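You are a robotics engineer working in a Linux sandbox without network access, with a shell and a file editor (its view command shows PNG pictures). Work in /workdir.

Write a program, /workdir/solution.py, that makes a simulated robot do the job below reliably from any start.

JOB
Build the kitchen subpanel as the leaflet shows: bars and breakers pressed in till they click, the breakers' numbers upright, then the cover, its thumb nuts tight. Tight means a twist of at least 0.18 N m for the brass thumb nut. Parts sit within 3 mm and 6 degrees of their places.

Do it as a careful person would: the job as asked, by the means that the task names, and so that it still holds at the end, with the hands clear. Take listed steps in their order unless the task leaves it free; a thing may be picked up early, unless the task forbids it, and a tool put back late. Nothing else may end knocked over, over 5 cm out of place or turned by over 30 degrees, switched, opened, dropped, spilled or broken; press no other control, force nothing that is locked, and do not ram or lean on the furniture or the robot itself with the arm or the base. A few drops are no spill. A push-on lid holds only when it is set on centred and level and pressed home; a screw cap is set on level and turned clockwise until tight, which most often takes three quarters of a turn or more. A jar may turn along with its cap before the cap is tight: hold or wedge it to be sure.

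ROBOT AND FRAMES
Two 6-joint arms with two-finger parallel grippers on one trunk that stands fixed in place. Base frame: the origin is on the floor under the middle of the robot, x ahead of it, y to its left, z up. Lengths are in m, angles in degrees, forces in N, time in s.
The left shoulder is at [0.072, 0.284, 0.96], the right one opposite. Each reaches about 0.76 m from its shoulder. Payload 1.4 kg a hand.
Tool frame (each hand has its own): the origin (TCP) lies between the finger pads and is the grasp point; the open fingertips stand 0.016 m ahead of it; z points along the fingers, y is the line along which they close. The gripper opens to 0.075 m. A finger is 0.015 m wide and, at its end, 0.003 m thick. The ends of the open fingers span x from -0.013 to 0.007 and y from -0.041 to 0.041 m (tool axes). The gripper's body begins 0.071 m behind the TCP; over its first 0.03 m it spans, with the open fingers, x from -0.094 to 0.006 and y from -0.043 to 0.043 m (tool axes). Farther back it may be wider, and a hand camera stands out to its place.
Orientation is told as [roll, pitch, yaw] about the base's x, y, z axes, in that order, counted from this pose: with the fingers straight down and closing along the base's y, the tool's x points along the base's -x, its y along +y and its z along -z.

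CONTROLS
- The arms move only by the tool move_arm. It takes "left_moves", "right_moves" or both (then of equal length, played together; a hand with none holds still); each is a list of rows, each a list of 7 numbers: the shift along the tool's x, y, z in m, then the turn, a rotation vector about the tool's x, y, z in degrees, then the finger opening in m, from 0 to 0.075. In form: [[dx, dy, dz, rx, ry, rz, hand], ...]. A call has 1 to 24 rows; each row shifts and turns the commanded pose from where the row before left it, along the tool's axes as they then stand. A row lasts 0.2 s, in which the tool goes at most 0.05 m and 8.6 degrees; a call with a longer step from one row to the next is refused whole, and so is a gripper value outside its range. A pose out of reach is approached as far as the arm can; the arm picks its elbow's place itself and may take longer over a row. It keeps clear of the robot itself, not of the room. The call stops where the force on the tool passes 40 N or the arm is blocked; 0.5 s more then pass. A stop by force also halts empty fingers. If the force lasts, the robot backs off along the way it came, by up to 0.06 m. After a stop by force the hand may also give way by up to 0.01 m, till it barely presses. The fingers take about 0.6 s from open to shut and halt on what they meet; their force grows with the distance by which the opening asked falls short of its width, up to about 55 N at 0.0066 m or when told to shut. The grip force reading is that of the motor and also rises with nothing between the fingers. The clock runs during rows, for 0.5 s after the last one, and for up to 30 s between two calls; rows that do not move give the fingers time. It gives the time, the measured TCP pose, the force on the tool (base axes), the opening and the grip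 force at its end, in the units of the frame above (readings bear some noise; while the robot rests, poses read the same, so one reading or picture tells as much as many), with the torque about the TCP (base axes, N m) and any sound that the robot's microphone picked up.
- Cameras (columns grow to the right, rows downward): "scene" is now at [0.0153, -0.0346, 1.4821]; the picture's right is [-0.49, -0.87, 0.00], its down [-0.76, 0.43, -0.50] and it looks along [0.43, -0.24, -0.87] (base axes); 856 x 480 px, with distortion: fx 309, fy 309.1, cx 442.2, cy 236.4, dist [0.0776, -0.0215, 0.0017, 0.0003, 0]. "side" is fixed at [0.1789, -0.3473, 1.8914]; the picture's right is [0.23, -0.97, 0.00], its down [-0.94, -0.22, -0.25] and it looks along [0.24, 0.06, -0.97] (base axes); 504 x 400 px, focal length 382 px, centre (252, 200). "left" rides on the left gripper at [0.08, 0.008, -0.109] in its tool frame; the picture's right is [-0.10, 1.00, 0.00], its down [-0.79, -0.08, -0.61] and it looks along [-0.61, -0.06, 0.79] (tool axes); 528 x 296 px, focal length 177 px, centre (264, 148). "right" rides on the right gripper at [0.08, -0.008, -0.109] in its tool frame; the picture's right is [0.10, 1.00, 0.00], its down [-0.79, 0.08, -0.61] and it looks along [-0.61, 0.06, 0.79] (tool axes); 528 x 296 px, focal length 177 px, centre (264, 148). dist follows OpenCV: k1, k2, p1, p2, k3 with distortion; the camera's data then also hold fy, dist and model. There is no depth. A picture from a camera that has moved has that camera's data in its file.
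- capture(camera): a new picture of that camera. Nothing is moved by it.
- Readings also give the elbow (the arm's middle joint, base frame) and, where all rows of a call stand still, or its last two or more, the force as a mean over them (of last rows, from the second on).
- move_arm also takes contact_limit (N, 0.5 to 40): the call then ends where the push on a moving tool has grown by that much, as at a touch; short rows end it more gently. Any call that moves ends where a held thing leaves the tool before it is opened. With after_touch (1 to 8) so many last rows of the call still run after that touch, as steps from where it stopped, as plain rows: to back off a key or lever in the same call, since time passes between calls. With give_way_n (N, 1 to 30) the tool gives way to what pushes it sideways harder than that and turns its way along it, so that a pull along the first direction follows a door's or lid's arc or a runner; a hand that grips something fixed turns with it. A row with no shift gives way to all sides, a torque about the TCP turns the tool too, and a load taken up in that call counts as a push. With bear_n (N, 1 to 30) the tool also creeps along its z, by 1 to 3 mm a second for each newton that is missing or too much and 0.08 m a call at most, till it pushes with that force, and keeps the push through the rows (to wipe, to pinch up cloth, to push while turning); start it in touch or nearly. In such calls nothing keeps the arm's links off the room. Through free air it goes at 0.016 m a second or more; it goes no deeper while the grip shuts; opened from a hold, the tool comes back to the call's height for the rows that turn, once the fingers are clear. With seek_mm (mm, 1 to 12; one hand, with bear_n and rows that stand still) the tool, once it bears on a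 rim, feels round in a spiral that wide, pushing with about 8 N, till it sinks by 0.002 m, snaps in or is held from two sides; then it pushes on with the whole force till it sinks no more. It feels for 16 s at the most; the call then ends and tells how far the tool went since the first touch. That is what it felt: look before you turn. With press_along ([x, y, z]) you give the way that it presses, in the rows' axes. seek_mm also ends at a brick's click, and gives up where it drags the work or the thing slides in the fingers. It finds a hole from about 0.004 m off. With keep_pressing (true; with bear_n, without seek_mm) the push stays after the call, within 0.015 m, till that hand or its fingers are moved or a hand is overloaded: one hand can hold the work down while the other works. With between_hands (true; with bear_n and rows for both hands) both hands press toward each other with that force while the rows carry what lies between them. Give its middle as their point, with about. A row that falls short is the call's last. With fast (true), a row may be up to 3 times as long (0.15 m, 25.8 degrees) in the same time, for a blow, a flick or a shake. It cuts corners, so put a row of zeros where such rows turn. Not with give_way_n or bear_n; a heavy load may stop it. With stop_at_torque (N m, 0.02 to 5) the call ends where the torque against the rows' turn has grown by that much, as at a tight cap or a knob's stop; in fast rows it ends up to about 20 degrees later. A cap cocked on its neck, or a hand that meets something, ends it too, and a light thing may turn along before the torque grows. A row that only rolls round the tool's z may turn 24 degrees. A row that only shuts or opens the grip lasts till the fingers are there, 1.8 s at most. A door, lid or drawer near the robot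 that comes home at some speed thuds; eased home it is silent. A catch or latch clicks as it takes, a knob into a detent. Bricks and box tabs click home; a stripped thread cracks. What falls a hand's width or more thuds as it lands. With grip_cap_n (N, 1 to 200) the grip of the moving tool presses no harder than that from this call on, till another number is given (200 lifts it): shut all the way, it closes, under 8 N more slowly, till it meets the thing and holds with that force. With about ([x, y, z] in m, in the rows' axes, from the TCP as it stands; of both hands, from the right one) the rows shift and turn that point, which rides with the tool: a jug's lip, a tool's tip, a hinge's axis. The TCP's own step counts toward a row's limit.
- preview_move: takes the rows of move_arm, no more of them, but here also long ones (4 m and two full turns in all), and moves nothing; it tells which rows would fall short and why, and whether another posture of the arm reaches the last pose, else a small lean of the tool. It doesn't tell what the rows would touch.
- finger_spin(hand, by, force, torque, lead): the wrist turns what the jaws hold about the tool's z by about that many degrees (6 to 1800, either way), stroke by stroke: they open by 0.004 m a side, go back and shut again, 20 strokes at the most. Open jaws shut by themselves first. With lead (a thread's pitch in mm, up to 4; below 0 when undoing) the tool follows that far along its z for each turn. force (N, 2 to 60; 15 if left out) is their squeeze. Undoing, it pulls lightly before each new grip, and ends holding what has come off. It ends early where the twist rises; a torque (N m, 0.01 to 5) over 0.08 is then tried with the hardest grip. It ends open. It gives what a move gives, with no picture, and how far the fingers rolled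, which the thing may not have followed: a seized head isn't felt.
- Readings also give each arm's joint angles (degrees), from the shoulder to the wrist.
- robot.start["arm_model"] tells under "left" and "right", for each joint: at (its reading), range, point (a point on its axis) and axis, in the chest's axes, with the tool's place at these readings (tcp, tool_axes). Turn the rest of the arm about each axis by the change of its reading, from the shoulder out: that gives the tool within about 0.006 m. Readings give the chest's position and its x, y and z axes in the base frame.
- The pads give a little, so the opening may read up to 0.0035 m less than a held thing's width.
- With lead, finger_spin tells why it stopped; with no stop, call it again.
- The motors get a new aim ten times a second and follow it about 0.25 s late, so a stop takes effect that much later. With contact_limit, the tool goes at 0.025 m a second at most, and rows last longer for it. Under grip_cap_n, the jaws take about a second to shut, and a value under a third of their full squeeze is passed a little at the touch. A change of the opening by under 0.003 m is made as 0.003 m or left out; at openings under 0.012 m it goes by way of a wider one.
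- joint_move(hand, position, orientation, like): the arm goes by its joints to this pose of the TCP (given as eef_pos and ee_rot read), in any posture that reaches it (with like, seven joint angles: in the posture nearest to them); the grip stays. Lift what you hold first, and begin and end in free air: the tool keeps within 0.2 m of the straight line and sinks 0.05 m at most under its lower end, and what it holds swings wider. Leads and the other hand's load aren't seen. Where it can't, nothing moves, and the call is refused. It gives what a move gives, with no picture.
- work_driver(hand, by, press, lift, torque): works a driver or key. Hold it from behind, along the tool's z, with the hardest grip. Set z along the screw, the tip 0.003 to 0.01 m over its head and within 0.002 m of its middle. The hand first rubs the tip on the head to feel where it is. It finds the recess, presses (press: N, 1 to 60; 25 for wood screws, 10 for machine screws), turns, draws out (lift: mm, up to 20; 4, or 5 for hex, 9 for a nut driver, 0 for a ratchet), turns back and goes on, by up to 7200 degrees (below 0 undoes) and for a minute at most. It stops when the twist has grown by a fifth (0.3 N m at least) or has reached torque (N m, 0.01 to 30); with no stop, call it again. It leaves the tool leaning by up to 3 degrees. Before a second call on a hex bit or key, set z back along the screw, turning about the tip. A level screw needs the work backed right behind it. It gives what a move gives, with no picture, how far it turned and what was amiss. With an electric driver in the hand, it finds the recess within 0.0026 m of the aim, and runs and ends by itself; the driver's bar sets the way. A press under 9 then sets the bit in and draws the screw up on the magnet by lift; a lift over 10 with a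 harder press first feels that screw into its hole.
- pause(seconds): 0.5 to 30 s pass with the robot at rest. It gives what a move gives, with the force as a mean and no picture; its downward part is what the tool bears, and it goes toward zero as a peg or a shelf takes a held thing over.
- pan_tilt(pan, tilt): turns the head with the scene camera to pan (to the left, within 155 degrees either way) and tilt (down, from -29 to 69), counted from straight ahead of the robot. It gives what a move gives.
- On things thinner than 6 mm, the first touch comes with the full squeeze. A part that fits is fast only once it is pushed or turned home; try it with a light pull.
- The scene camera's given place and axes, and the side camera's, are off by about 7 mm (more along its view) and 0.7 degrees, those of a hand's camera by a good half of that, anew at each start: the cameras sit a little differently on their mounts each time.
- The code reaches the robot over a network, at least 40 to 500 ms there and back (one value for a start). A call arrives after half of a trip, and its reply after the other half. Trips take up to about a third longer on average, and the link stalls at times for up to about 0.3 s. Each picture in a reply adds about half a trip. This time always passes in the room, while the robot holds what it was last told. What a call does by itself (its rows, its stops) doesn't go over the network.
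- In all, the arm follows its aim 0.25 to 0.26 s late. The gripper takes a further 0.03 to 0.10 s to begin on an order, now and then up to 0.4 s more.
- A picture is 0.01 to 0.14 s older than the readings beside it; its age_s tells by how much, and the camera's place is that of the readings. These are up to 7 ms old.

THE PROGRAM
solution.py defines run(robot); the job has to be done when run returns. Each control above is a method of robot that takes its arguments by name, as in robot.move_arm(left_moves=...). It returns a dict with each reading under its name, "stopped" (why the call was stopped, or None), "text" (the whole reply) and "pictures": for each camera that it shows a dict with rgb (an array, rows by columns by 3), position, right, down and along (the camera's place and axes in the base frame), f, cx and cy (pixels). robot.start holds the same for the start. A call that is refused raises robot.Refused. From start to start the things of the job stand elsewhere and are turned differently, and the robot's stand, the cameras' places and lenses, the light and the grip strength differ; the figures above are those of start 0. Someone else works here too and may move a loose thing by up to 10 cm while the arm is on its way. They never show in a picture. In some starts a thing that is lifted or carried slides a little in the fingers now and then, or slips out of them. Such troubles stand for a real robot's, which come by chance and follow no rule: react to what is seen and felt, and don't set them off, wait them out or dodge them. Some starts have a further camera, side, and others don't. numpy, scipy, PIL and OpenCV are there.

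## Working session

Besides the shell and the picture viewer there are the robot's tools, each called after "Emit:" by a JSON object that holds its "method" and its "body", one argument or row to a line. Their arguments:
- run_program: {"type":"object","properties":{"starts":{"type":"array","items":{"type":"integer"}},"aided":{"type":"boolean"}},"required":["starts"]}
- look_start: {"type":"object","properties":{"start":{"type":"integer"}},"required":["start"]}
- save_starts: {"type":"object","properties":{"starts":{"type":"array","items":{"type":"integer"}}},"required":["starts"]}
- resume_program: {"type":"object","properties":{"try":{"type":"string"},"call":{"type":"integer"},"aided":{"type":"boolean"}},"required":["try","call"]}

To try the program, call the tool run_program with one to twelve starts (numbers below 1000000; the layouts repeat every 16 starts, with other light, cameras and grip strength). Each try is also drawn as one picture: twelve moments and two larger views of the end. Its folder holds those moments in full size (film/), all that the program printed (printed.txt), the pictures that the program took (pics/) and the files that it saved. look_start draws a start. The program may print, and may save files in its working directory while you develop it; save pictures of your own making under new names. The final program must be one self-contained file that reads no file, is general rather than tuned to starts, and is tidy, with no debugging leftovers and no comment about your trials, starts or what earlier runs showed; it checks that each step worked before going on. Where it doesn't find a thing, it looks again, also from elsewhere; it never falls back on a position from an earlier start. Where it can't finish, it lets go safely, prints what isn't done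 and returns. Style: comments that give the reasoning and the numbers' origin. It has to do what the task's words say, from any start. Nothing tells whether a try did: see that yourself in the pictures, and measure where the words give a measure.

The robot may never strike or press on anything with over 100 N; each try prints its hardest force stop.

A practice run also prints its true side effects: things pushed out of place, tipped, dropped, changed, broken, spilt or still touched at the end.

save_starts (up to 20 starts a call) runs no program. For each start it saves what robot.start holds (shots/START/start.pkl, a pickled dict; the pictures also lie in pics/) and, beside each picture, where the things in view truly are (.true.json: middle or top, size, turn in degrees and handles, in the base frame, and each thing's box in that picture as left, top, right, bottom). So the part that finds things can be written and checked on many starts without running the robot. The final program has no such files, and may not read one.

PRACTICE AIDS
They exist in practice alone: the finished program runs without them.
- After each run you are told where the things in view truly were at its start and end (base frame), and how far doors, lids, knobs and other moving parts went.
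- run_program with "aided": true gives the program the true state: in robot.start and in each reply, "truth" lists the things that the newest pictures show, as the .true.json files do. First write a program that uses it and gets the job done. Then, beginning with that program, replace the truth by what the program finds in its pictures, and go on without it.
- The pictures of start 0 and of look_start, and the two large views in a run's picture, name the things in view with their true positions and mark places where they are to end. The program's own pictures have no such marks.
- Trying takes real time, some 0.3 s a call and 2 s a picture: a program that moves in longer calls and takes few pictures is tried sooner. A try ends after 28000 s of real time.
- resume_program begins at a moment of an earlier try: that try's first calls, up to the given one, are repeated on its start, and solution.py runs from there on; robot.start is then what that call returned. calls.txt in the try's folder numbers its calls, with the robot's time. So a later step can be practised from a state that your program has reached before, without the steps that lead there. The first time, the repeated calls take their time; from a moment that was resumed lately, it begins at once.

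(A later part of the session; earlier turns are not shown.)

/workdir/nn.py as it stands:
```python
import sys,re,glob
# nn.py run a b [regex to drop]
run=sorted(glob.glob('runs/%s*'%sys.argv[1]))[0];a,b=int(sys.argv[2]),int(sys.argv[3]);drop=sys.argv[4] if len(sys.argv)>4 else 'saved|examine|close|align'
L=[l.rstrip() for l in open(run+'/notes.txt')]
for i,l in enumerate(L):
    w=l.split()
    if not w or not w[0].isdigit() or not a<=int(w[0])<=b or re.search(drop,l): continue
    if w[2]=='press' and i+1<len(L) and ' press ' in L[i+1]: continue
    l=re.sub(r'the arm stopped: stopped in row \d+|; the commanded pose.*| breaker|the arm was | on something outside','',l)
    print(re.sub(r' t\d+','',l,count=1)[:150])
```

```bash
cd /workdir; cat src/plan.py
```

```text
from search import *

# Setting a thing down, the hand swings in by this much over its last 12 mm.
SWING = 0.004


def lookout(T):
    """Where the tool waits before it goes to the grasp T: its camera high enough to see the thing's foot from 30 degrees up."""
    height = np.clip(BENCH + 0.095 - T[..., 2, 3] - T[..., 2, :3] @ (EYE - (0, 0, 0.03)), 0.025, 0.085)
    return pose(np.multiply.outer(height, (0, 0, 1))) @ back(T, 0.03)


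def squint(tools, solids):
    """A cost for a poor view while a part is fitted: from under 45 degrees up, errors along the line of sight hardly show."""
    rise = np.arcsin(tools[:, 2, :3] @ (EYE - PAD) / np.linalg.norm(EYE - PAD))
    return (np.maximum(rad(45) - rise, 0) / rad(12)) ** 2 + 12 * blind(up(tools, 0.01), up(tools, 0.01), solids[1:])


def blind(views, tools, solids):
    """Whether something stands between the camera, with the tool at each of the views, and the pads' place at the tool poses."""
    sight = np.linspace(apply(views, EYE[None])[:, 0], apply(tools, PAD[None])[:, 0], 24, axis=1)[:, 1:-2]
    return clearance(sight, np.full(sight.shape[1], 0.003), solids, 0.001) < 0


def crowding(gap):
    """A cost for little room: none from 5 mm on, and no go under 1 mm, the arm's usual error."""
    return np.where(gap > 0.001, 3 * np.maximum(1 - gap / 0.005, 0) ** 2, np.inf)


def room_at(kind, poses, solids):
    """The gap between the solids and a part at each of these poses, all of one way to rest."""
    points = kind.footprint(kind.rest(poses[0]))
    return clearance(apply(poses, points), np.zeros(len(points)), solids[1:])


def stops_for(cell, thing, without=(), avoid=()):
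    """Poses on the bench in which a thing may be put down, well apart and near enough to an arm, and a toll for each.

    avoid: points, each with the distance to keep from it."""
    kind, solids = thing.kind, cell.solids(thing, *without)
    grid = lattice((BENCH_FRONT + 0.06, -0.56, 0.012), (0.1, 0.44, 0.012), 0.012)[::2]
    P = apply(cell.box, grid)
    hulls = [([(np.min([b[0] for b in blocks], 0), np.max([b[1] for b in blocks], 0))], T) for blocks, T in solids[1:]]
    room = clearance(P[:, None], np.zeros(1), hulls, 0.2) - np.sort(kind.size)[1] / 2
    reach = np.min([np.linalg.norm(P[:, :2] - base[:2], axis=1) for base in BASE.values()], 0)
    brink = np.maximum(BENCH_FRONT + 0.12 - grid[:, 0], 0)
    score = np.where((room > 0.004) & (reach < 0.56), np.minimum(room, 0.07) - 0.02 * np.abs(grid[:, 1]) - brink / 3, -np.inf)
    for point, radius in avoid:
        score[np.linalg.norm(P - point, axis=1) < radius] = -np.inf
    spots = foremost(pose(P * (1, 1, 0) + (0, 0, BENCH)), score, 18, 0.06).reshape(-1, 1, 4, 4)
    stops = [(spots @ pose(R=rot(2, rad(np.arange(0, 360, 30)))) @ T).reshape(-1, 4, 4) for T in kind.rests]
    gaps = np.concatenate([room_at(kind, poses, solids) if len(poses) else [] for poses in stops])
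    tolls, stops = 0.6 * (1 - gaps / 0.03) + np.repeat(kind.fees, len(stops[0])), np.concatenate(stops)
    tolls += 15 * np.maximum(BENCH_FRONT + 0.12 - (inv(cell.box) @ stops)[:, 0, 3], 0)
    return stops[gaps > 0.007], tolls[gaps > 0.007]


def tightness(arms, tools, widths, solids, spare=0.0):
    """For each arm, the cost of the little room that it has at these grasps and on its way from them, with so much to spare."""
    openings = np.minimum(widths + 0.008, 0.075)
    gap = np.minimum(hand_gap(tools, openings, solids[1:]), hand_gap(lookout(tools), openings, solids) - 0.004) - spare
    gap = np.minimum(gap, hand_gap(tools, openings, solids[:1]) + 0.002)
    # Shut on the thing, the fingers must not pinch a neighbour that stands in line with it.
    gap = np.minimum(gap, hand_gap(tools, widths - 0.006, solids[1:]) + 0.003)
    return [crowding(np.minimum(gap, clearance(link_balls(arm, arm.solve(tools)[0]), np.full(5, 0.04), solids)))
            + 0.2 * strain(*arm.solve(lookout(tools))) + 3 * blind(lookout(tools), tools, solids[1:]) for arm in arms]


def plan(cell, thing, goals, fees, entry=None, allowed=None, without=()):
    """The cheapest way to bring a thing to one of the goal poses, with stops on the bench to take it anew.

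    entry: the move back from a goal to where a part that is fitted comes from. allowed: by arm, goal and grasp, which will do.
    Returns the cost and the steps, each (arm, grasp number, pose to take it at, pose to leave it at)."""
    kind, solids = thing.kind, cell.solids(thing, *without)
    stops, tolls = stops_for(cell, thing, without)
    starts = thing.T @ kind.turns
    poses, first, last = np.concatenate([starts, stops, goals]), len(starts), len(starts) + len(stops)
    usable = kind.clear[kind.rest(poses)]
    usable[:first] = True
    if entry is not None or allowed is not None:
        usable[last:] = kind.final if allowed is None else allowed.any(0)
    cost, (p, g) = np.full((2,) + usable.shape, np.inf, np.float32), np.nonzero(usable)
    for a, arm in enumerate(cell.arms):
        tools = poses[p] @ kind.tools[g]
        cost[a, p, g] = strain(*arm.solve(tools)) + (kind.risks + thing.mishaps)[g] / 2 + 0.3 * (1 + tools[:, 2, 2])
        if entry is not None:
            fit = p >= last
            cost[a, p[fit], g[fit]] += strain(*arm.solve(entry @ tools[fit]), 0.5) / 2
    if allowed is not None:
        cost[:, last:][~allowed] = np.inf

    def check(p):
        """Adds what takes long to work out, and so is worked out only for poses that a plan wants."""
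        g = np.nonzero(np.isfinite(cost[:, p]).any(0))[0]
        if len(g):
            tools = poses[p] @ kind.tools[g]
            cost[:, p, g] += tightness(cell.arms, tools, kind.widths[g], solids, SWING * (first <= p < last))
            if entry is not None and p >= last:
                cost[:, p, g] += squint(tools, solids)

    checked = set()
    while True:
        # What it costs from each pose on, by going back from the goals; each pick costs 1.5.
        togo = [np.r_[np.full(last, np.inf), fees].astype(np.float32)]
        for _ in range(4):
            held = (cost + togo[-1][:, None]).min(1, keepdims=True)
            togo.append(np.r_[((cost + held).min((0, 2)) + 1.5)[:last] + np.r_[np.zeros(first), tolls], fees].astype(np.float32))
        p, steps = togo[-1][:first].argmin(), []
        total, wanted = togo[-1][p], {p}
        if not np.isfinite(total):
            return total, None
        while p < last:
            ahead = cost + togo[-2 - len(steps)][:, None]
            a, g = np.unravel_index((cost[:, p] + ahead.min(1)).argmin(), cost[:, p].shape)
            order = np.argsort(ahead[a, :, g])[:6]
            steps.append((cell.arms[a], g, poses[p], poses[order[0]]))
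            p = order[0]
            wanted |= {p} if p in checked else set(order)
        if wanted <= checked:
            return total, steps
        for p in (wanted | set(range(first)) | set(range(last, len(poses))[:24])) - checked:
            check(p)
            checked.add(p)


def detour(cell, arm, goal):
    """Postures by way of which the held thing gets to the joint angles goal over a side wall of the box, not over its front.

    The bench ends 0.15 m before the box, so what falls on the front wall tumbles to the floor."""
    start, middle, balls = arm.joints(), apply(inv(cell.grasp), cell.held.kind.middle), cell.balls(arm)
    a, b = (apply(inv(cell.box) @ arm.place(joints), middle) for joints in (start, goal))
    if (a[0] < -0.1) == (b[0] < -0.1) or abs(a[1] + (b[1] - a[1]) * (-0.1 - a[0]) / (b[0] - a[0])) > 0.19:
        return []
    for y in sorted((0.215, -0.215), key=lambda y: abs(y - a[1]) + abs(y - b[1])):
        vias = []
        for share, x in zip((0.3, 0.7), (-0.165, -0.02)[::1 if a[0] < b[0] else -1]):
            place, joints = apply(cell.box, (x, y, 0)), start + share * (goal - start)
            joints[0] = np.arctan2(*(place - BASE[arm.hand])[1::-1])
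            tools = pose(place - apply(arm.place(joints), middle) + np.outer(np.arange(0.04, 0.2, 0.01), (0, 0, 1))) @ arm.place(joints)
            joints, spare = arm.solve(tools)
            vias += list(joints[(strain(joints, spare) < 2) & (clearance(apply(tools, balls[:, :3]), balls[:, 3], cell.solids()) > 0.025)][:1])
        if len(vias) == 2:
            return vias
    return []


def drag_hand(cell, points, solids):
    """The cost, the arm, the poses of its shut gripper and the point of that which best follow these points on top of a thing."""
    yaws, leans, rolls = rad(np.mgrid[-45:46:15, 0:71:7, -110:111:22].reshape(3, -1))
    options = []
    for arm in cell.arms:
        R = rot(2, np.arctan2(*(points.mean(0) - BASE[arm.hand])[1::-1]) + yaws) @ rot(1, -leans) @ rot(2, rolls) @ DOWN
        low = FINGERS[((R @ FINGERS[:, :3].T)[:, 2] - FINGERS[:, 3]).argmin(1)]
        tips = low[:, :3] - low[:, 3:4] * R[:, 2]
        tools = pose(points[:, None] - (R @ tips[..., None])[..., 0], R)
        cost = strain(*arm.solve(tools)).max(0) + strain(*arm.solve(lookout(tools[0]))) / 4 + leans / 2 + 200 * np.maximum(0.014 - tips[:, 2], 0)
        # With the camera's side down, the fingers touch with a smooth edge.
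        cost += 6 * np.maximum(-R[:, 2, 0] - 0.25, 0)
        for some in np.array_split(np.argsort(cost)[:min(np.isfinite(cost).sum(), 240)], 6):
            if len(some):
                costs = cost[some] + crowding(hand_gap(up(tools[:, some], 0.005).reshape(-1, 4, 4), 0.0, solids).reshape(-1, len(some)).min(0))
                k = some[costs.argmin()]
                options.append((costs.min(), arm, tools[:, k], tips[k]))
                if costs.min() <= cost[some[-1]]:
                    break
    return min(options, key=lambda option: option[0], default=(np.inf,))


def pulls(kind, T, solids):
    """What straight pulls with a fingertip on top can do to a part that rests at T: (pose after, start, end) for each.

    The part follows the finger like a trailer. How fast it swings round was measured on a breaker."""
    rest = kind.rests[kind.rest(T)]
    half, middle = np.abs(rest[:3, :3]) @ kind.size / 2, apply(rest, kind.middle)
    flat, starts = np.array([(0, 0, 0), (1, 0, 0), (-1, 0, 0), (0, 1, 0), (0, -1, 0)]) * 0.0055, []
    lo, hi = np.sort(apply(rest, [b[:2] for b in kind.blocks]), 1).transpose(1, 0, 2)
    for spot in (middle + half * 0.7 * np.mgrid[-1:2, -1:2, 0:1].reshape(3, -1).T) * (1, 1, 0):
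        tops = [(hi[:, 2] * ((lo <= p) & (p <= hi))[:, :2].all(1)).max() for p in spot + flat]
        if np.ptp(tops) < 0.001 < tops[0]:
            starts.append(apply(T @ inv(rest), spot + (0, 0, tops[0])))
    angles = rad(np.arange(0, 360, 30))
    steps = np.tile(0.015 * np.c_[np.cos(angles), np.sin(angles), 0 * angles], (len(starts), 1))
    starts = np.repeat(np.reshape(starts, (-1, 3)), len(angles), 0)
    poses, ends, found = np.tile(T, (len(starts), 1, 1)), starts, []
    least = min(room_at(kind, T[None], solids)[0] - 0.0005, 0.005)
    for k in range(12):
        if len(poses):
            lever = (ends - apply(poses, kind.centre[None])[:, 0]) * (1, 1, 0)
            turn = np.cross(lever, steps)[:, 2] / (1.2 * half[:2] @ half[:2] + (lever ** 2).sum(1))
            poses, ends = pose(ends + steps, rot(2, turn)) @ pose(-ends) @ poses, ends + steps
            free = (room_at(kind, poses, solids) > least) & (apply(inv(solids[0][1]), ends)[:, 0] > BENCH_FRONT + 0.05)
            poses, starts, ends, steps = poses[free], starts[free], ends[free], steps[free]
            # A pull of one step would be lost in the arm's give.
            found += zip(poses, starts, ends) if k else []
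    return found


def effort(cell, thing, T, solids):
    """The cost of the easiest grasp on a thing that rests at T."""
    kind = thing.kind
    g = kind.clear[kind.rest(T)]
    tools = (T @ kind.turns[::len(kind.turns) // 8 + 1, None] @ kind.tools[g]).reshape(-1, 4, 4)
    widths, risks = (np.resize(v[g], len(tools)) for v in (kind.widths, kind.risks + thing.mishaps))
    costs = np.array([strain(*arm.solve(tools)) + risks for arm in cell.arms])
    some = np.nonzero(costs.min(0) < 4)[0]
    return (costs[:, some] + tightness(cell.arms, tools[some], widths[some], solids)).min() if len(some) else np.inf


def plan_pull(cell, thing, without, most):
    """The first of up to three pulls that bring a thing to where it is easy to take, if they cost less than most."""
    kind, solids, rng = thing.kind, cell.solids(thing, *without), np.random.default_rng(int(cell.arm.reply["t"]))

    def hand_cost(T, start, end):
        return drag_hand(cell, np.linspace(start, end, 3), solids)[0]

    parents, seen = [(0.0, thing.T, None)], set()
    for _ in range(3):
        children = []
        for cost, T, first in parents:
            children += [(cost + 1 + 6 * np.linalg.norm(pull[2] - pull[1]), first or pull, pull) for pull in pulls(kind, T, solids)]
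        fresh, best = [], (most, None)
        for cost, first, pull in sorted(children, key=lambda child: child[0]):
            key = tuple((pull[0][:2] / (0.4, 0.4, 0.4, 0.02)).round().ravel())
            if key not in seen and cost < best[0] - 0.5 and len(fresh) < 500:
                seen.add(key), fresh.append((cost, first, pull))
                # The swing is uncertain by some ten degrees.
                middle = apply(pull[0], kind.middle)
                for turn in (0, -0.2, 0.2):
                    if cost < best[0]:
                        cost += effort(cell, thing, pose(middle, rot(2, turn)) @ pose(-middle) @ pull[0], solids) / 2
                if cost < best[0]:
                    best = min(best, (cost + hand_cost(*pull) / 2, first), key=lambda option: option[0])
        if best[1] is not None:
            note("pull", thing.name, "%.1f" % best[0], thing.pulled, len(without))  #dev
            return best[1]
        parents = [(cost + hand_cost(*pull) / 2, pull[0], first) for cost, first, pull in (fresh[k] for k in rng.permutation(len(fresh))[:16])]
        parents = [parent for parent in parents if parent[0] < most - 2]
    return None


def behind(cell, thing):
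    """Whether a thing lies on the bench behind the box, or by one of its far corners."""
    x, y, _ = apply(inv(cell.box), thing.middle)
    return thing.resting and x > 0.1 and abs(y) < 0.2


def remoteness(cell, kind, poses):
    """How far a part at each of these poses has yet to be pushed: from behind and beside the box, off the back edge, to an arm."""
    middles = apply(poses, kind.middle[None])[:, 0]
    x, y, _ = apply(inv(cell.box), middles).T
    rays = [(middles - base) @ (1, 1j, 0) for base in BASE.values()]
    # A leaning hand takes a long part best where that points at the arm.
    across = np.ptp(kind.size) * poses[:, :3, kind.size.argmax()] @ (1, 1j, 0)
    reach = np.min([np.maximum(np.abs(ray), 0.5) + np.abs((across / ray).imag * ray) for ray in rays], 0)
    aside = np.hypot(np.maximum(np.abs(x) - 0.1, 0), np.maximum(np.abs(y) - 0.15, 0))
    return reach + 1.5 * (x > 0.1) * np.maximum(0.23 - np.abs(y), 0) + 2 * np.maximum(x - 0.17, 0) + 3 * np.maximum(0.045 - aside, 0)


def shoves(cell, thing):
    """The best straight pushes on a thing with an upright face 2 cm wide. Each is tried out as meant, and 5 mm to either side.

    Each is (the face's normal, its place every 3 cm of the way, the gain up to there, the loose parts in the way)."""
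    kind, rest = thing.kind, thing.kind.rests[thing.kind.rest(thing.T)]
    level, half = thing.T @ inv(rest), (np.abs(rest[:3, :3]) @ kind.size)[:2] / 2
    others = [t for t in cell.things if t.T is not None and not t.home and t not in (thing, cell.held) and t.name != "cover"]
    solids = cell.solids(thing, *others)
    # Places and directions on the bench are complex numbers here, in the thing's frame as it lies.
    grid = lattice((*-half, 0), (*half, 0), 0.005)[::2, :2]
    outward = np.sign(grid) * (np.abs(grid) > half - 1e-6) @ (1, 1j)
    rim, outward = grid[outward != 0] @ (1, 1j), outward[outward != 0]
    angles, slants, sides, errors = np.mgrid[0:360:10, -20:21:20, -30:31:10, -5:6:5].reshape(4, -1)
    normal, way = np.exp(1j * rad([angles, angles + slants]))
    ahead = rim / way[:, None] - 0.001j * sides[:, None]
    face = (np.where(np.abs(ahead.imag) < 0.025, ahead.real, 0).min(1) - 0.012 + 0.001j * sides) * way
    middle, spin, holds, free = 0 * way, 1 + 0 * way, np.ones(len(way), bool), np.ones(len(way), bool)
    least, far = min(room_at(kind, thing.T[None], solids)[0] - 0.001, 0.002), remoteness(cell, kind, thing.T[None])
    faces, gains, met = [face], [np.zeros(len(way) // 3)], [np.zeros((len(others), len(way)), bool)]
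    for _ in range(10):
        for _ in range(6):
            face = face + 0.005 * way
            P = (spin[:, None] * rim + (middle - face)[:, None]) / normal[:, None] - 0.001j * errors[:, None]
            depths = np.where(np.abs(P.imag) < 0.01, np.maximum(-P.real, 0), 0)
            # The deepest point goes with the face, till the face's edge slides off a side that is 45 degrees aslant.
            depth, lever, side = depths.max(1), spin * rim[depths.argmax(1)], spin * outward[depths.argmax(1)] / way
            holds &= (depth == 0) | (np.abs(side) > 1.1) | (side.real < -0.7)
            step = way * depth * holds
            turn = np.exp(1j * (step * lever.conj()).imag / (half @ half + np.abs(lever) ** 2))
            middle, spin = middle + step + lever * (1 - turn), spin * turn
        poses = level @ pose(np.c_[middle.real, middle.imag, 0 * sides], rot(2, np.angle(spin))) @ rest
        free &= room_at(kind, poses, solids) > least
        met.append(met[-1] | np.reshape([room_at(kind, poses, [None, (t.kind.blocks, t.T)]) < 0.008 for t in others], met[0].shape))
        # To take a part out of the way is worth 4 cm.
        gain = np.where(free, far - remoteness(cell, kind, poses) - 0.04 * met[-1].sum(0), -1)
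        faces.append(face), gains.append(gain.reshape(-1, 3).mean(1) - 0.002 * len(faces))
    gains, found = np.array(gains), []
    for k in gains.max(0).reshape(36, -1).argmax(1) + np.arange(36) * (gains.shape[1] // 36):
        count = gains[:, k].argmax() + 1
        points = np.r_[normal[3 * k], np.array(faces)[:count, 3 * k]]
        points = np.c_[points.real, points.imag, np.zeros(count + 1)]
        blocking = [t for t, hit in zip(others, met[count - 1][:, 3 * k:3 * k + 3]) if hit.any()]
        found.append((level[:3, :3] @ points[0], apply(level, points[1:]), gains[:count, k], blocking))
    return sorted((shove for shove in found if shove[2][-1] > 0.02), key=lambda shove: -shove[2][-1])[:10]


def rakings(cell, thing, rake, shove, grasps, arms):
    """Ways to make a push with the broad side of another part, held by one of these grasps, as far as the arm gets.

    Each is (cost, arm, number of the grasp, the rake's poses along the way); the best come first."""
    normal, path, gains, blocking = shove
    solids, corners, found = cell.solids(thing, rake, *blocking), rake.kind.outline, []
    # The side stays upright, or it would ride up on the thing; about its normal the rake may tilt as it likes.
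    facing = rot(2, np.arctan2(normal[1], normal[0])) @ rot(0, rad(np.arange(0, 360, 15)))
    R = (facing[:, None] @ rot(2, rad([0, 180]) - rad(90) * rake.kind.size.argmin())).reshape(-1, 3, 3)
    P = corners @ R.transpose(0, 2, 1)
    low = np.ma.masked_where(np.repeat(P[..., 2:] > P[..., 2:].min(1, keepdims=True) + 0.01, 3, 2), P)
    feet = np.c_[low.mean(1).data[:, :2], P[..., 2].min(1)] + normal * rake.kind.size.min() / 2
    narrow = 2 * np.maximum(1 - (low * np.cross(normal, (0, 0, 1))).sum(2).ptp(1).data / 0.04, 0)
    poses = pose(path[:, None] - feet, R)
    room = clearance(apply(poses.reshape(-1, 4, 4), corners), np.zeros(len(corners)), solids[1:]).reshape(len(path), -1)
    room[0] = np.minimum(room[0], clearance(apply(poses[0], corners), np.zeros(len(corners)), [(thing.kind.blocks, thing.T)]))
    for arm in arms:
        r, g = np.nonzero(((R[:, None] @ grasps[:, :3, 2:3])[..., 2, 0] < -0.25) & (room[0] > 0.004)[:, None])
        cost, best = np.zeros(len(r)), {}
        for k in range(len(path)):
            tools = poses[k, r] @ grasps[g]
            here = strain(*arm.solve(tools)) + crowding(room[k, r] / 2)
            for some in np.array_split(np.nonzero(here < 6)[0], len(r) // 2000 + 1):
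                if len(some):
                    here[some] += crowding(hand_gap(tools[some], 0.025, solids + [(thing.kind.blocks, thing.T)] * (k == 0)) / 2.5)
            keep = np.argsort(np.maximum(cost, here))[:min((here < 6).sum(), 400)]
            r, g, cost = r[keep], g[keep], np.maximum(cost, here)[keep]
            for total, n, m in zip(cost + narrow[r] + 25 * (0.6 - gains[k]), r, g) if gains[k] > 0.02 else ():
                best[m] = min(best.get(m, (np.inf,)), (total, arm, m, poses[:k + 1, n]), key=lambda option: option[0])
            if not len(r):
                break
        found += best.values()
    return sorted(found, key=lambda option: option[0])


def plan_raking(cell, thing):
    """The push that best fetches a thing, the part to make it with, and the steps that bring that there; or None."""
    rakes = [t for t in cell.things if t.T is not None and not t.home and t is not thing and t.name.endswith(("bar", "breaker"))]
    # Of each shape, the one that is easiest to take.
    rakes = {tuple(t.kind.size): t for t in sorted(rakes, key=lambda t: -effort(cell, t, t.T, cell.solids(t)))}.values()
    choices = []
    for shove in shoves(cell, thing) if rakes else ():
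        for rake in rakes:
            if rake not in shove[3] and all(25 * (0.6 - shove[2][-1]) < choice[0][0][0] - 1 for choice in choices):
                options = rakings(cell, thing, rake, shove, rake.kind.tools, cell.arms)[:40]
                choices += [(options, shove, rake)] * bool(options)
    best = np.inf, None
    for options, shove, rake in sorted(choices, key=lambda choice: choice[0][0][0])[:4]:
        allowed = np.zeros((2, len(options), len(rake.kind.tools)), bool)
        for k, (_, arm, g, _) in enumerate(options):
            allowed[cell.arms.index(arm), k, g] = True
        goals, fees = np.array([option[3][0] for option in options]), np.array([option[0] for option in options])
        cost, steps = plan(cell, rake, up(goals, 0.003), 3 * fees, None, allowed, shove[3]) if 3 * fees[0] + 2 < best[0] else best
        best = (cost, (shove, rake, steps)) if cost < best[0] else best
    return best[1]


def seat(x, y, z):
    return pose(np.array([x, y, z]) / 1000)


def blade(k):
    return seat(0, (4.5 - k) * PITCH, TRAY_FLOOR)


# The leaflet's steps 2 to 8: each part and its seat in the box's frame. Blades count from the left.
LEAFLET = ([("ground bar", seat(*POCKETS[0][:2], POCKET_FLOOR))] + [("neutral bar", seat(x, y, POCKET_FLOOR)) for x, y, _ in POCKETS[1:]]
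           + [("green breaker", blade(3.5))] + [("red breaker", blade(k)) for k in (0, 5, 6)]
           + [("blue breaker", blade(k)) for k in (1, 7, 9)] + [("white breaker", blade(k)) for k in (2, 8)]
           + [("cover", seat(0, 0, RIM))] + [("thumb nut", seat(x, y, RIM + 2)) for x, y in STUDS])


# A breaker's dark body looks this much farther from the robot than it is.
LOOKS_FARTHER = 0.0012
# A nut drops down its stud till it is six turns of 1 mm from the cover.
THREAD, TURNS = 0.0056, 6


def neighbours(cell, S, width):
    """The sides (1 left, -1 right) on which a breaker of this width has a fitted one next to its seat, the nearer arm's first."""
    offsets = [(inv(S) @ t.T)[1, 3] for t in cell.things if t.home and "breaker" in t.name]
    return sorted((np.sign(y) for y in offsets if abs(y) < width / 2 + 0.03), reverse=bool(S[1, 3] > 0))


def rolled(S, side, depth, roll, gap=0.0):
    """A breaker rolled towards one side: its low edge so deep under that neighbour's top, its face so far from it."""
    edge = pose((0, side * 0.0123, 0))
    return S @ pose((0, side * (0.0008 - gap - depth * np.tan(rad(roll))), NOSE / 1000 - depth)) @ edge @ pose(R=rot(0, -side * rad(roll))) @ inv(edge)


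def goals_for(cell, name, S):
    """The poses in which a part may be let go over its seat S, a fee for each, and the move back to where it comes from."""
    kind = KINDS[name]
    if "bar" in name:
        # Beyond the upright hand's reach a bar goes in tilted on its near edge; under 31 degrees it falls onto its foot.
        tilts, edge = np.arange(0, 25, 4), pose((-0.007, 0, 0))
        poses = S @ pose(np.outer(tilts > 0, (-0.001, 0, 0))) @ edge @ pose(R=rot(1, -rad(tilts))) @ inv(edge)
        return (poses[:, None] @ kind.turns).reshape(-1, 4, 4), np.repeat((tilts / 12) ** 2, 2), pose((0, 0, 0.012))
    if "breaker" in name:
        sides, goal = neighbours(cell, S, kind.size[1]), up(S, 0.014)
        return goal[None], np.zeros(1), (rolled(S, sides[0], -0.012, 7) if len(sides) == 2 else up(S, 0.05)) @ inv(goal)
    return up(S, 0.002 if name == "cover" else THREAD) @ kind.turns, np.zeros(len(kind.turns)), pose((0, 0, 0.025))
```

```bash
cd /workdir; cat ed.py; cat mock.py | head -80; cat src/devlog.py; ls runs | tail -12
```

```text
def sub(f,a,b,n=1):
    f='/workdir/src/%s.py'%f;s=open(f).read();assert s.count(a)>=1,(f,a);open(f,'w').write(s.replace(a,b) if n==0 else s.replace(a,b,n))
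def cut(f,a,b,new):
    f='/workdir/src/%s.py'%f;s=open(f).read();i=s.index(a);j=s.index(b,i) if b else len(s);open(f,'w').write(s[:i]+new+s[j:])
"""Kinematic mock: exercises the motion code (no contact, no vision)."""
from tplan import *
import traceback,types
M={k:sys.modules[k] for k in ('arm','cell','search','plan','work','devlog')}
def patch(name,f):
    for m in M.values():
        if hasattr(m,name): setattr(m,name,f)
class Mock:
    class Refused(Exception): pass
    def __init__(s,C):
        s.C=C;s.q={a.hand:a.read.copy() for a in C.arms};s.cmd={h:q.copy() for h,q in s.q.items()};s.w={h:.075 for h in s.q};s.t=0;s.n=0;s.start=s.reply();s.heard=None
    def reply(s):
        r=dict(t=s.t,stopped=None)
        for h in s.q: r.update({'q'+h:s.q[h].copy(),h+'_gripper_width':s.w[h],h+'_ft_force':[0,0,0],h+'_gripper_force':0,h+'_torque':[0,0,0]})
        return r
    def move_arm(s,left_moves=None,right_moves=None,**o):
        h='left' if left_moves else 'right';rows=left_moves or right_moves;s.n+=1;assert 1<=len(rows)<=24
        T=forward(h,s.cmd[h]);stop=None
        for r in rows:
            assert np.linalg.norm(r[:3])<=.05 and np.linalg.norm(r[3:6])<=8.6 and 0<=r[6]<=.075,r
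            T=T@pose(r[:3],expm(rad(np.array(r[3:6]))));s.cmd[h]=inverse(h,T)[0];b=friction(s.q[h]);s.q[h]=np.clip(s.q[h],s.cmd[h]-b,s.cmd[h]+b);s.t+=.2
        w=rows[-1][6]
        if w==0 and s.w[h]>0.03*0 and s.want: w=s.want-.001
        s.w[h]=w;s.t+=.7
        if o.get('stop_at_torque') and np.random.rand()<.2: stop='torque'
        return dict(s.reply(),stopped=stop,heard=s.__dict__.pop('heard',None))
V=os.environ.get('V')
def note_(*a,**k):
    if a[0] in('SETBACK','CRASH','NO MOVE','rake','drag','MEND') or V: print('  ',R.n,*a,flush=True)
patch('note',note_);patch('reading',lambda r,h:r['q'+h])
for n in('snap','save','show'): patch(n,lambda *a,**k:None)
patch('truly',lambda *a:'')
patch('look_closely',lambda *a:True);patch('examine',lambda *a:True);patch('refit_held',lambda *a:1.);patch('claim',lambda *a:None)
patch('judge',lambda cell,arm,cam,t,poses,*a:(np.array(poses),-np.arange(len(poses)),np.ones(len(poses),bool)))
Arm.picture=lambda s:types.SimpleNamespace(T=s.tool()@s.mount);Cell.locate=lambda *a:None
patch('hand_view',lambda *a:[]);patch('survey',lambda *a:None);patch('nut_height',lambda *a:0.)
def again(cell,arm,t,c):
    T=t.T if t.T is not None else t.lastT;t.T=T
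    if not t.resting: t.T=pose((*T[:2,3],BENCH))@t.kind.rests[t.kind.rest(T)]
patch('look_again',again)
Thing.__setattr__=lambda s,k,v:(s.__dict__.__setitem__(k,v),k=='T' and v is not None and s.__dict__.__setitem__('lastT',v))[0]
def wrap(name,pre):
    f=getattr(work,name)
    def g(*a,**k): pre(*a,**k);return f(*a,**k)
    patch(name,g)
wrap('take',lambda c,a,t,g:setattr(R,'want',t.kind.widths[g]));wrap('drag',lambda *a:setattr(R,'want',0));wrap('stroke',lambda *a:setattr(R,'want',.025));wrap('force_home',lambda *a:setattr(R,'heard','snap'))
def lenient(f):
    def g(cell,arm,thing,S):
        try: f(cell,arm,thing,S)
        except Setback as e:
            if "doesn't find" not in str(e) and 'between' not in str(e): raise
            let_go(cell,arm,S)
    return g
for k,(f,g) in list(METHODS.items()): METHODS[k]=lenient(f),(lambda *a:True) if k=='cover' else g
_route=M['cell'].route
def route_(arm,start,goal,solids,balls):
    r=_route(arm,start,goal,solids,balls)
    if r is None:
        rb=arm.robot;arm.robot=None;pickle.dump((arm,start,goal,solids,balls),open('/tmp/route_%d.pk'%R.n,'wb'));arm.robot=rb
    return r
patch('route',route_)
lo,hi=map(int,sys.argv[1].split(':'))
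for s in sys.argv[2:]:
    C=load(s);R=Mock(C);R.want=0;C.robot=Listener(R);C.last_locate=(0,0,0,0,0);C.last_judge=(0,0,0);t0=time.time();C.slid=False
    for t in C.things: t.pressed=t.turned=0
    for a in C.arms: a.robot=C.robot;a.wound=np.zeros(6);a.aim=a.read.copy();a.take(R.start);a.load=0
    if os.environ.get('FLIP'):
        for k,t in enumerate([t for t in C.things if 'nut' in t.name]):
            t.T=pose((*t.T[:2,3],BENCH),rot(2,k*1.3+int(s)))@t.kind.rests[[1,3,2,0][k]];t.strayed=True
    for k,(name,S) in enumerate(LEAFLET[:hi]):
        if k<lo:
            t=next(t for t in C.things if t.name==name and not t.home);t.T,t.home=C.box@S,True;C.robot.latched=len(C.clicked)
        elif not install(C,name,C.box@S): print('  FAILED',k,name)
    stand_down(C);print(s,'calls',R.n,'t %.0f cpu %.0f'%(R.t,time.time()-t0),flush=True)
    if os.environ.get('DUMP'):
        C.robot=None
        for a in C.arms: a.robot=None
        pickle.dump(C,open(os.environ['DUMP'],'wb'))
"""Development only: notes and marked-up pictures."""
from colours import *
import os,time,resource
class D: robot=None;n=0;f=None
def six(T): return np.r_[T[:3,3]*1e3,np.degrees(logm(T[:3,:3]))]
def fmt(v,n=1): return '['+' '.join('%.*f'%(n,x) for x in np.ravel(v))+']'
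def mmd(v): return fmt(np.asarray(v)*[1e3,1e3,1e3,57.3,57.3,57.3])
def note(*a,loud=False):
    s='%d t%.0f '%(D.robot.n,D.robot.last['t']) if D.robot else ''
    s+=' '.join(map(str,a))
    if D.robot is None or loud: print(s,flush=True)
    if D.robot:
        D.f=D.f or open('notes.txt','w');D.f.write(s+'\n');D.f.flush()
def truly(C,thing,T):
    """truth minus belief (mm), box-relative, for the nearest true thing of that kind in the last picture"""
    tr=getattr(D.robot,'truth',None) if D.robot else None
    if not tr: return ''
    bx=TRUEBOX(C);m=apply(bx@inv(C.box)@T,thing.kind.middle)
    c=[np.array(t['centre'])-m for t in tr if thing.name.split()[0] in t['name'] and 'centre' in t]
    return 'T'+fmt(min(c,key=np.linalg.norm)*1e3) if c else ''
def TRUEBOX(C): return pose((*(C.box[:2,3]/.05).round()*.05,.73))
def show(cell,cam,poses=(),thing=None,arm=None):
    if D.robot is None: return
    shapes=[(BOX,cell.box)]+[(t.shape,t.T) for t in cell.things if t.T is not None and t is not thing]+[(thing.shape,T) for T in poses]
    e=Edges(cam,shapes,range(len(shapes)),BENCH)
    im=cv2.resize(cam.rgb[:240,:,::-1] if cam.name!='scene' else cam.rgb[...,::-1],None,fx=2,fy=2,interpolation=cv2.INTER_CUBIC);im=(255*(im/255.)**.7).astype('uint8')
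    for u,w in zip(e.uv,e.which): cv2.circle(im,tuple(((u+.5)*16-4).round().astype(int)),5,(255,0,255) if w>=len(shapes)-len(poses) else (0,255,0),-1,cv2.LINE_AA,3)
    cv2.putText(im,str(D.robot.n),(5,im.shape[0]-8),0,.7,(0,255,255),2)
    os.makedirs('m',exist_ok=True);cv2.imwrite('m/%d.jpg'%D.robot.n,im)
def save(C,name):
    import pickle
    r=C.robot;C.robot=None;C.ledger=r.latched
    for a in C.arms: a.robot=None
    os.makedirs('c',exist_ok=True);pickle.dump(C,open('c/%d.cell'%D.robot.n,'wb'));note('saved',name,'cpu %.0f rss %d'%(time.process_time(),resource.getrusage(0).ru_maxrss/1024))
    C.robot=r
    for a in C.arms: a.robot=r
def snap(C,tag):
    import pickle
    r=C.robot
    if D.robot is None: return
    C.robot=None
    for a in C.arms: a.robot=None
    with open('snap.pk','ab') as f: pickle.dump((D.robot.n,tag,pickle.dumps(C)),f)
    C.robot=r
    for a in C.arms: a.robot=r
def restore(robot,run,n):
    import pickle
    C=pickle.load(open('/workdir/runs/%s/c/%d.cell'%(run,n),'rb'));robot.n=n;C.robot=robot=Listener(robot);robot.latched=C.__dict__.get('ledger',len(C.clicked))
    for t in C.things: t.__dict__.setdefault('pressed',0);t.__dict__.setdefault('turned',0)
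    for a in C.arms: a.robot=robot;a.wound=np.zeros(6)
    for t in C.things: t.__dict__.setdefault('lead',0.);t.__dict__.setdefault('pulled',0);t.__dict__.setdefault('strayed',False)
    C.__dict__.setdefault('arm',C.arms[0]);C.__dict__.setdefault('origin',None);C.__dict__.setdefault('slid',False)
    return C
def restof(k,T): return 'USSEEX'[int(np.argmax(k.rests[:,2,:3]@T[2,:3]))]
def desc(t,steps):
    k=t.kind;o=restof(k,t.T)+fmt(t.middle[:2]*1e3,0)
    for a,g,A,B in steps:
        lean=lambda T:np.degrees(np.arccos(np.clip(-(T@k.tools[g])[2,2],-1,1)))
        o+='-%s%s%.0f/%.0f-%s'%(a.hand[0],'xyz'[np.abs(k.tools[g][:3,1]).argmax()],lean(A),lean(B),restof(k,B))
    return o
def crashed():
    import traceback,sys
    e=sys.exc_info();D.crashes=getattr(D,'crashes',0)+1
    if D.crashes>3: raise TimeoutError
    return repr(e[1])[:100]+' '+' '.join('%s:%d'%(f.name,f.lineno) for f in traceback.extract_tb(e[2])[1:])
046_start1
047_start128
047_start129
047_start130
047_start131
047_start133
047_start134
047_start135
047_start136
047_start140
047_start142
047_start143
```

```bash
cd /workdir; python nn.py 047_start128 100 260 | cut -c1-260 | head -70
```

```text
100 raked [7.0 7.5 4.1 0.7 -1.6 0.7]
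101 raked [7.2 7.5 3.9 1.2 -1.5 0.7]
102 raked [8.5 9.2 4.4 1.2 -2.1 1.0]
103 raked [15.1 12.5 6.8 2.0 -3.2 1.8]
106 watch [9.7 7.9 33.1 2.3 -2.7 1.8] held 0.82 [1.0 -0.1 0.6 0.9 -0.2 -0.3]  117 0.72 T[-9.5 2.2 -4.4]
106 carry to 0 0.0
108 watch [0.7 -9.4 22.8 -2.7 0.7 -0.9] held 0.91 [-1.2 -0.4 -0.3 0.7 -1.6 -0.1]  350 0.47 T[-2.0 -4.7 1.7]
112 down [0.8 0.1 -0.6 0.2 -0.3 0.2] [0.2 -0.2 -1.5 0.1 -0.1 0.2] [1.5 0.1 -0.2 0.4 -0.5 -0.0]
122 find thumb nut True 4 [100 -189 0 0 0 -14]
122 next ground bar 6.1 0.0
122 plan ground bar E[429 -22]-lx40/50-U-rx10/19-U
130 gripped [1.3 -1.1 0.2 0.0 0.2 0.1] w 13.4 of 14.0, open 34 [0 0 40]
131 carry to 0 0.0
134 watch [-7.1 3.5 25.0 0.3 1.2 0.5] held 0.52 [-2.0 0.4 -1.2 0.1 0.8 0.5]  424 0.49 T[0.9 7.7 1.0]
140 down [7.1 -13.9 21.4 -3.6 -1.7 -0.8] [7.9 -18.3 20.2 -5.2 -1.7 -1.7] [9.6 -18.8 22.2 -5.8 -2.0 -1.7]
140 carry to 53 5.9
142 watch [-2.1 8.2 26.7 -0.5 0.6 0.3] held 0.53 [-1.9 0.0 -1.1 -0.2 1.5 0.5]  336 0.49 T[0.2 5.2 -1.7]
148 down [11.6 -16.0 26.1 -3.4 -2.2 0.5] [16.0 -22.4 25.4 -4.8 -3.2 0.6] [16.8 -24.3 28.2 -5.4 -3.5 0.4]
148 carry to 41 6.4
150 watch [2.1 -56.7 66.7 -10.2 -3.8 -5.4] held 0.56 [-0.8 0.1 -0.3 -0.1 2.0 0.1]  713 0.66 T[0.8 1.4 -3.5]
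151 SETBACK ground bar stopped in row 4 (left hand): blocked
153 carry to 0 0.1
155 watch [8.4 1.7 32.6 -1.0 -0.6 1.7] held 0.50 [-2.0 0.1 -1.2 -0.0 -0.9 0.1]  1847 0.72 T[-1.0 -0.6 -0.5]
159 down [-1.0 0.4 0.4 -0.1 0.2 0.1] [-1.2 0.7 -0.0 -0.0 0.2 -0.0] [-1.5 0.6 0.8 -0.0 0.4 0.1]
161 next ground bar 6.1 0.0
161 plan ground bar E[428 -26]-lx40/50-U-rx10/19-U
168 gripped [0.4 -0.0 1.1 0.2 0.2 -0.0] w 13.4 of 14.0, open 34 [0 0 40]
169 carry to 0 0.0
172 watch [-6.6 1.2 25.3 0.3 0.6 -0.1] held 0.45 [0.4 -0.0 -0.1 -0.1 0.7 0.2]  410 0.47 T[0.5 8.0 0.7]
179 down [10.0 -21.4 19.5 -5.4 -1.6 -1.8] [13.0 -26.0 19.4 -7.3 -1.9 -2.5] [14.6 -26.0 21.1 -7.7 -2.0 -2.5]
179 carry to 54 5.9
181 watch [-0.2 7.7 24.1 -0.5 -2.2 0.6] held 0.53 [0.1 0.1 0.1 0.0 1.6 0.0]  313 0.55 T[0.9 5.7 0.9]
190 down [12.3 -20.4 22.1 -4.1 -2.6 -0.7] [15.6 -25.7 22.6 -5.2 -3.4 -0.9] [16.4 -26.6 24.9 -5.4 -3.6 -0.8]
190 carry to 42 6.4
192 watch [-5.2 10.1 18.1 1.9 10.3 -0.2] held 0.65 [0.6 -0.1 -0.4 -0.1 -3.8 -0.2]  376 0.66 T[-0.1 0.2 -0.9]
200 down [-0.8 -0.9 2.0 -0.9 0.1 0.3] [-1.2 -1.0 1.0 -0.7 0.2 0.3] [-0.8 -1.2 1.9 -0.7 0.1 0.3]
202 next ground bar 4.3 0.1
202 plan ground bar U[424 -29]-rx10/19-U
212 gripped [-1.5 -0.2 -1.3 0.4 0.1 0.5] w 13.4 of 14.0, open 34 [-3 0 20]
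213 carry to 8 2.0
215 watch [1.7 -5.6 20.1 0.3 -1.3 -1.2] held 0.49 [-0.5 -0.1 -0.4 -0.0 -0.0 -0.2]  1378 0.52 T[-1.0 -0.5 0.5]
219 watch [-0.1 2.3 0.3 -0.5 0.0 0.6] held 0.49 [-0.7 0.0 -0.5 -0.0 0.2 -0.2]  1299 0.54 T[-0.4 -0.9 0.3]
221 watch [-0.4 1.0 -0.2 -0.9 0.3 0.1] held 0.51 [-0.5 0.1 -0.4 -0.0 0.1 -0.2]  1294 0.54 T[-1.1 -0.7 -0.3]
228 worked [4.1 -0.6 4.0 2.9]
229 watch [3.6 0.9 3.5 -0.8 -0.0 -0.9] held 0.59 [-0.4 0.0 -0.2 -0.0 0.1 -0.5]  1233 0.55 T[-1.0 -1.1 0.1]
232 stood up [2.1 1.4 0.2 -0.2 -0.3 -0.0] [-14.8 -37.0 15.4] spare 41
233 fingertip cost 5.4 [-2 0 24] 5
236 seated [2.8 -0.1 1.0 -0.2 -4.9 -0.0] [1.53 1.26 1.18] [0.76 0.64 0.64] True right lean 30 T[-1.7 0.1 0.0]
241 landed [-1.2 -0.4 1.0 -1.1 0.4 2.1]
244 press 20.8 [2 0 -26] [-0.6 -0.1] [21 22 15 16 22] None snap
246 next neutral bar 4.2 0.8
246 plan neutral bar U[409 -212]-ry35/35-U-rx10/10-U
249 grope neutral bar 0.58 False [-127 -5 1 2 -4 7] T[0.5 -0.8 -1.1]
255 grope neutral bar 0.68 False [-187 -10 53 -170 47 10] T[61.5 2.7 -29.5]
255 find neutral bar False 8 [-160 -13 7 -6 -90 -6]
```

```bash
cd /workdir; python nn.py 047_start136 180 440 | cut -c1-250 | head -90
```

```text
184 gripped [-0.4 0.3 -0.4 -0.2 2.0 -0.2] w 23.4 of 24.0, open 44 [0 0 36]
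185 rake over 14.5 [168 -208] [-50 -109]
188 watch [-3.5 0.8 45.8 0.0 1.8 0.4] held 0.32 [-0.3 -0.3 -0.3 -0.2 -0.8 -0.1]  163 0.64 T[1.4 -2.1 -2.0]
188 rake down 14.4 [168 -208] [-50 -109]
190 watch [-1.4 -2.6 17.3 -0.6 1.0 -1.3] held 0.42 [-0.2 -0.2 -0.1 -0.2 0.2 -0.1]  169 0.64 T[1.5 -0.6 -0.6]
193 rake down [1.0 0.9 0.9 0.1 -1.2 -0.7]
194 raked [1.3 7.8 1.5 0.3 -0.2 0.5]
195 raked [1.1 8.4 1.0 0.5 -0.3 0.8]
196 raked [2.0 9.1 1.2 0.7 -0.6 0.9]
197 raked [1.5 10.2 0.6 1.1 -0.4 1.1]
200 watch [5.2 10.6 35.2 2.7 -1.8 2.5] held 0.46 [-0.7 -0.3 -0.7 -0.2 -1.9 -0.2]  0 0.00 T[2.4 -2.9 -1.8]
200 carry to 0 0.0
203 watch [3.5 5.6 31.8 2.7 -1.4 0.5] held 0.41 [-0.5 -0.2 -0.3 -0.2 0.2 -0.1]  11 0.41 T[1.4 0.2 -1.5]
208 down [-1.0 0.1 1.6 0.1 -0.3 0.2] [-1.1 0.3 1.0 0.1 -0.2 0.2] [-1.1 -0.5 1.8 -0.1 -0.3 0.2]
218 find neutral bar True 4 [156 -268 7 72 67 -72]
218 next ground bar 7.4 0.0
218 plan ground bar E[529 -375]-rx60/38-U
221 replan [0.0 0.0 -7.2 0.0 -0.7 0.0] 0.0
221 next ground bar 9.5 0.1
221 plan ground bar E[537 -375]-rx30/30-E-rx70/31-U
228 gripped [-1.1 -0.1 0.2 0.1 -0.0 -0.4] w 13.7 of 14.0, open 34 [0 0 40]
229 carry to 0 0.0
230 SETBACK ground bar stopped in row 4 (right hand): the held thing left the tool
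238 find ground bar True 4 [-13 -301 7 93 -50 93]
238 next ground bar 11.1 1.5
238 plan ground bar S[587 -358]-rz40/50-E-rx70/31-U
241 replan [0.0 4.7 0.1 -0.2 -0.0 0.0] 0.0
241 pull red 4.5 0 0
241 drag red 0.3 right [645 -362] [0 -135]
252 next ground bar 10.0 0.2
252 plan ground bar S[589 -357]-rz30/60-E-rx70/31-U
260 gripped [0.7 1.2 0.8 0.1 -0.1 0.3] w 23.4 of 24.0, open 44 [0 0 20]
261 carry to 0 0.0
264 watch [4.1 2.8 29.4 -0.5 -0.4 0.2] held 0.78 [-1.4 0.1 -1.2 -0.1 -0.0 -0.1]  134 0.61 T[3.5 -2.2 -0.3]
268 down [3.4 -2.9 -0.0 -1.2 -1.3 0.1] [3.3 -2.9 -0.5 -1.2 -1.2 0.0] [3.9 -2.4 0.3 -0.7 -1.3 -0.3]
278 gripped [-1.1 0.4 1.7 -0.0 -0.2 0.0] w 13.7 of 14.0, open 34 [0 0 40]
279 carry to 13 5.4
281 watch [5.1 -2.5 24.3 1.3 -2.4 0.8] held 0.73 [-0.4 -0.1 0.2 -0.0 -2.0 -0.0]  1259 0.63 T[-1.2 -1.1 2.1]
285 watch [-1.1 1.0 -0.1 0.3 0.0 -0.2] held 0.69 [-0.2 -0.0 0.3 -0.0 -2.3 -0.1]  1117 0.62 T[-0.9 -0.7 2.3]
292 worked [6.1 -2.2 3.7 3.2]
293 watch [2.5 1.5 0.3 0.9 -0.4 0.3] held 0.69 [-0.1 -0.1 0.3 0.0 -2.6 -0.2]  1017 0.63 T[-1.0 -1.2 2.0]
296 stood up [1.6 1.1 5.8 0.7 -0.5 0.4] [-14.5 -21.1 11.1] spare 23
297 fingertip cost 8.6 [-2 0 24] 20
300 seated [2.0 -0.4 1.3 -0.0 -3.0 0.2] [1.56 1.33 1.27] [0.74 0.59 0.61] True right lean 44 T[-1.3 0.4 -0.3]
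305 landed [-0.6 -0.3 -0.5 -1.2 0.3 0.9]
308 press 11.8 [2 1 -25] [0.0 0.8] [12 15 10 11 18] None snap
310 next neutral bar 8.1 0.1
310 plan neutral bar S[401 -50]-rz10/10-S-ry50/40-U-lx20/20-U
317 gripped [-1.8 0.7 1.2 -0.2 -0.3 -0.3] w 23.0 of 24.0, open 44 [0 0 20]
318 carry to 0 0.0
321 watch [-0.2 6.6 20.1 0.9 0.2 -0.1] held 0.82 [0.0 0.1 -0.4 -0.1 0.3 -0.2]  0 0.00 T[3.6 0.6 0.8]
325 down [1.1 1.1 0.2 0.2 0.1 0.3] [1.1 1.3 -0.3 0.4 0.2 0.3] [3.6 -1.3 3.5 -0.0 -0.2 0.1]
334 gripped [-0.5 -0.1 -0.3 -0.0 -0.2 -0.2] w 69.0 of 70.0, open 75 [0 0 20]
335 carry to 0 0.0
338 watch [0.1 1.5 26.1 -0.2 0.5 0.6] held 0.78 [-0.2 -0.1 0.2 -0.1 0.7 0.2]  476 0.53 T[-0.2 -0.2 0.9]
342 down [2.7 2.6 0.1 0.6 -0.7 -0.0] [2.4 3.0 -0.5 0.6 -0.5 0.2] [2.9 3.1 -0.1 0.6 -0.7 0.3]
356 gripped [0.9 -1.3 2.0 0.1 0.0 0.1] w 13.3 of 14.0, open 34 [0 0 20]
357 carry to 2 1.4
359 watch [4.4 -10.3 25.3 -1.4 -1.6 0.2] held 0.60 [1.9 0.1 1.1 -0.1 -0.1 0.3]  1930 0.74 T[-0.1 -0.9 -0.7]
363 watch [1.1 -1.7 3.9 -0.1 -0.8 -0.3] held 0.58 [1.8 0.0 1.2 -0.1 -0.0 0.3]  1886 0.73 T[0.2 -1.0 -1.3]
371 worked [4.3 -1.2 4.1 1.5]
372 watch [1.1 0.6 4.0 -2.0 -0.3 0.4] held 0.68 [1.6 0.1 1.2 -0.1 1.0 0.2]  1815 0.72 T[-0.2 -1.0 -1.4]
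375 stood up [-1.9 2.8 -9.3 -0.1 1.4 0.5] [-14.0 1.9 8.2] spare 39
376 SETBACK neutral bar stopped in row 6 (left hand): the force on the tool passed its limit at 40 N (the readings are from after the stop)
378 fingertip cost 4.9 [-2 0 24] -15
381 seated [-1.7 1.8 -1.9 -0.1 2.6 -0.4] [0.01 0.01 -0.03] [0.33 0.32 0.32] False left lean 24 T[10.2 -9.8 79.9]
381 seated [-9.7 3.5 -1.1 -1.7 1.2 -1.5] [0.34 0.00 -0.01] [0.38 0.41 0.34] False left lean 24 T[18.5 -11.8 79.1]
381 grope neutral bar 0.79 True [-64 62 28 -1 -41 -0] T[12.8 -12.1 76.5]
381 NOT FAST neutral bar
381 next neutral bar 5.7 1.1
381 plan neutral bar U[518 14]-ly21/20-U-lx20/20-U
384 grope neutral bar 0.95 True [-67 56 31 -12 -44 -5] T[110.2 -50.5 -13.4]
384 replan [-0.5 -6.2 3.9 -12.2 -4.0 -0.5] 0.0
384 next neutral bar 6.5 inf
384 plan neutral bar S[515 11]-ly22/25-U-lx20/20-U
387 grope neutral bar 0.91 True [-70 64 34 -11 -44 -5] T[112.8 -58.2 -16.5]
387 replan [0.2 6.8 5.6 0.9 0.3 0.2] 0.0
387 NO MOVE neutral bar 2
406 grope neutral bar 0.43 False [-70 -344 44 -111 29 107] T[234.1 57.9 -36.8]
406 find neutral bar False 8 [-74 -334 0 0 0 -18]
406 grope neutral bar 0.43 False [-70 -344 44 -111 29 107] T[234.1 57.9 -36.8]
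406 find neutral bar False 8 [-74 -334 0 0 0 -18]
423 find neutral bar True 4 [153 -269 7 66 -71 66]
423 grope neutral bar 0.63 False [-80 -339 67 -38 -138 -17] T[240.6 54.3 -50.3]
423 find neutral bar False 8 [-71 -331 0 0 0 165]
423 next neutral bar 3.9 0.0
423 plan neutral bar U[523 -378]-rx20/20-U
426 grope neutral bar 0.40 False [-70 -342 31 -42 -63 118] T[232.8 67.5 -29.9]
432 grope neutral bar 0.68 False [-69 -343 5 5 -11 -32] T[225.5 63.7 -9.9]
432 find neutral bar False 8 [-64 -337 7 -27 -87 -27]
```

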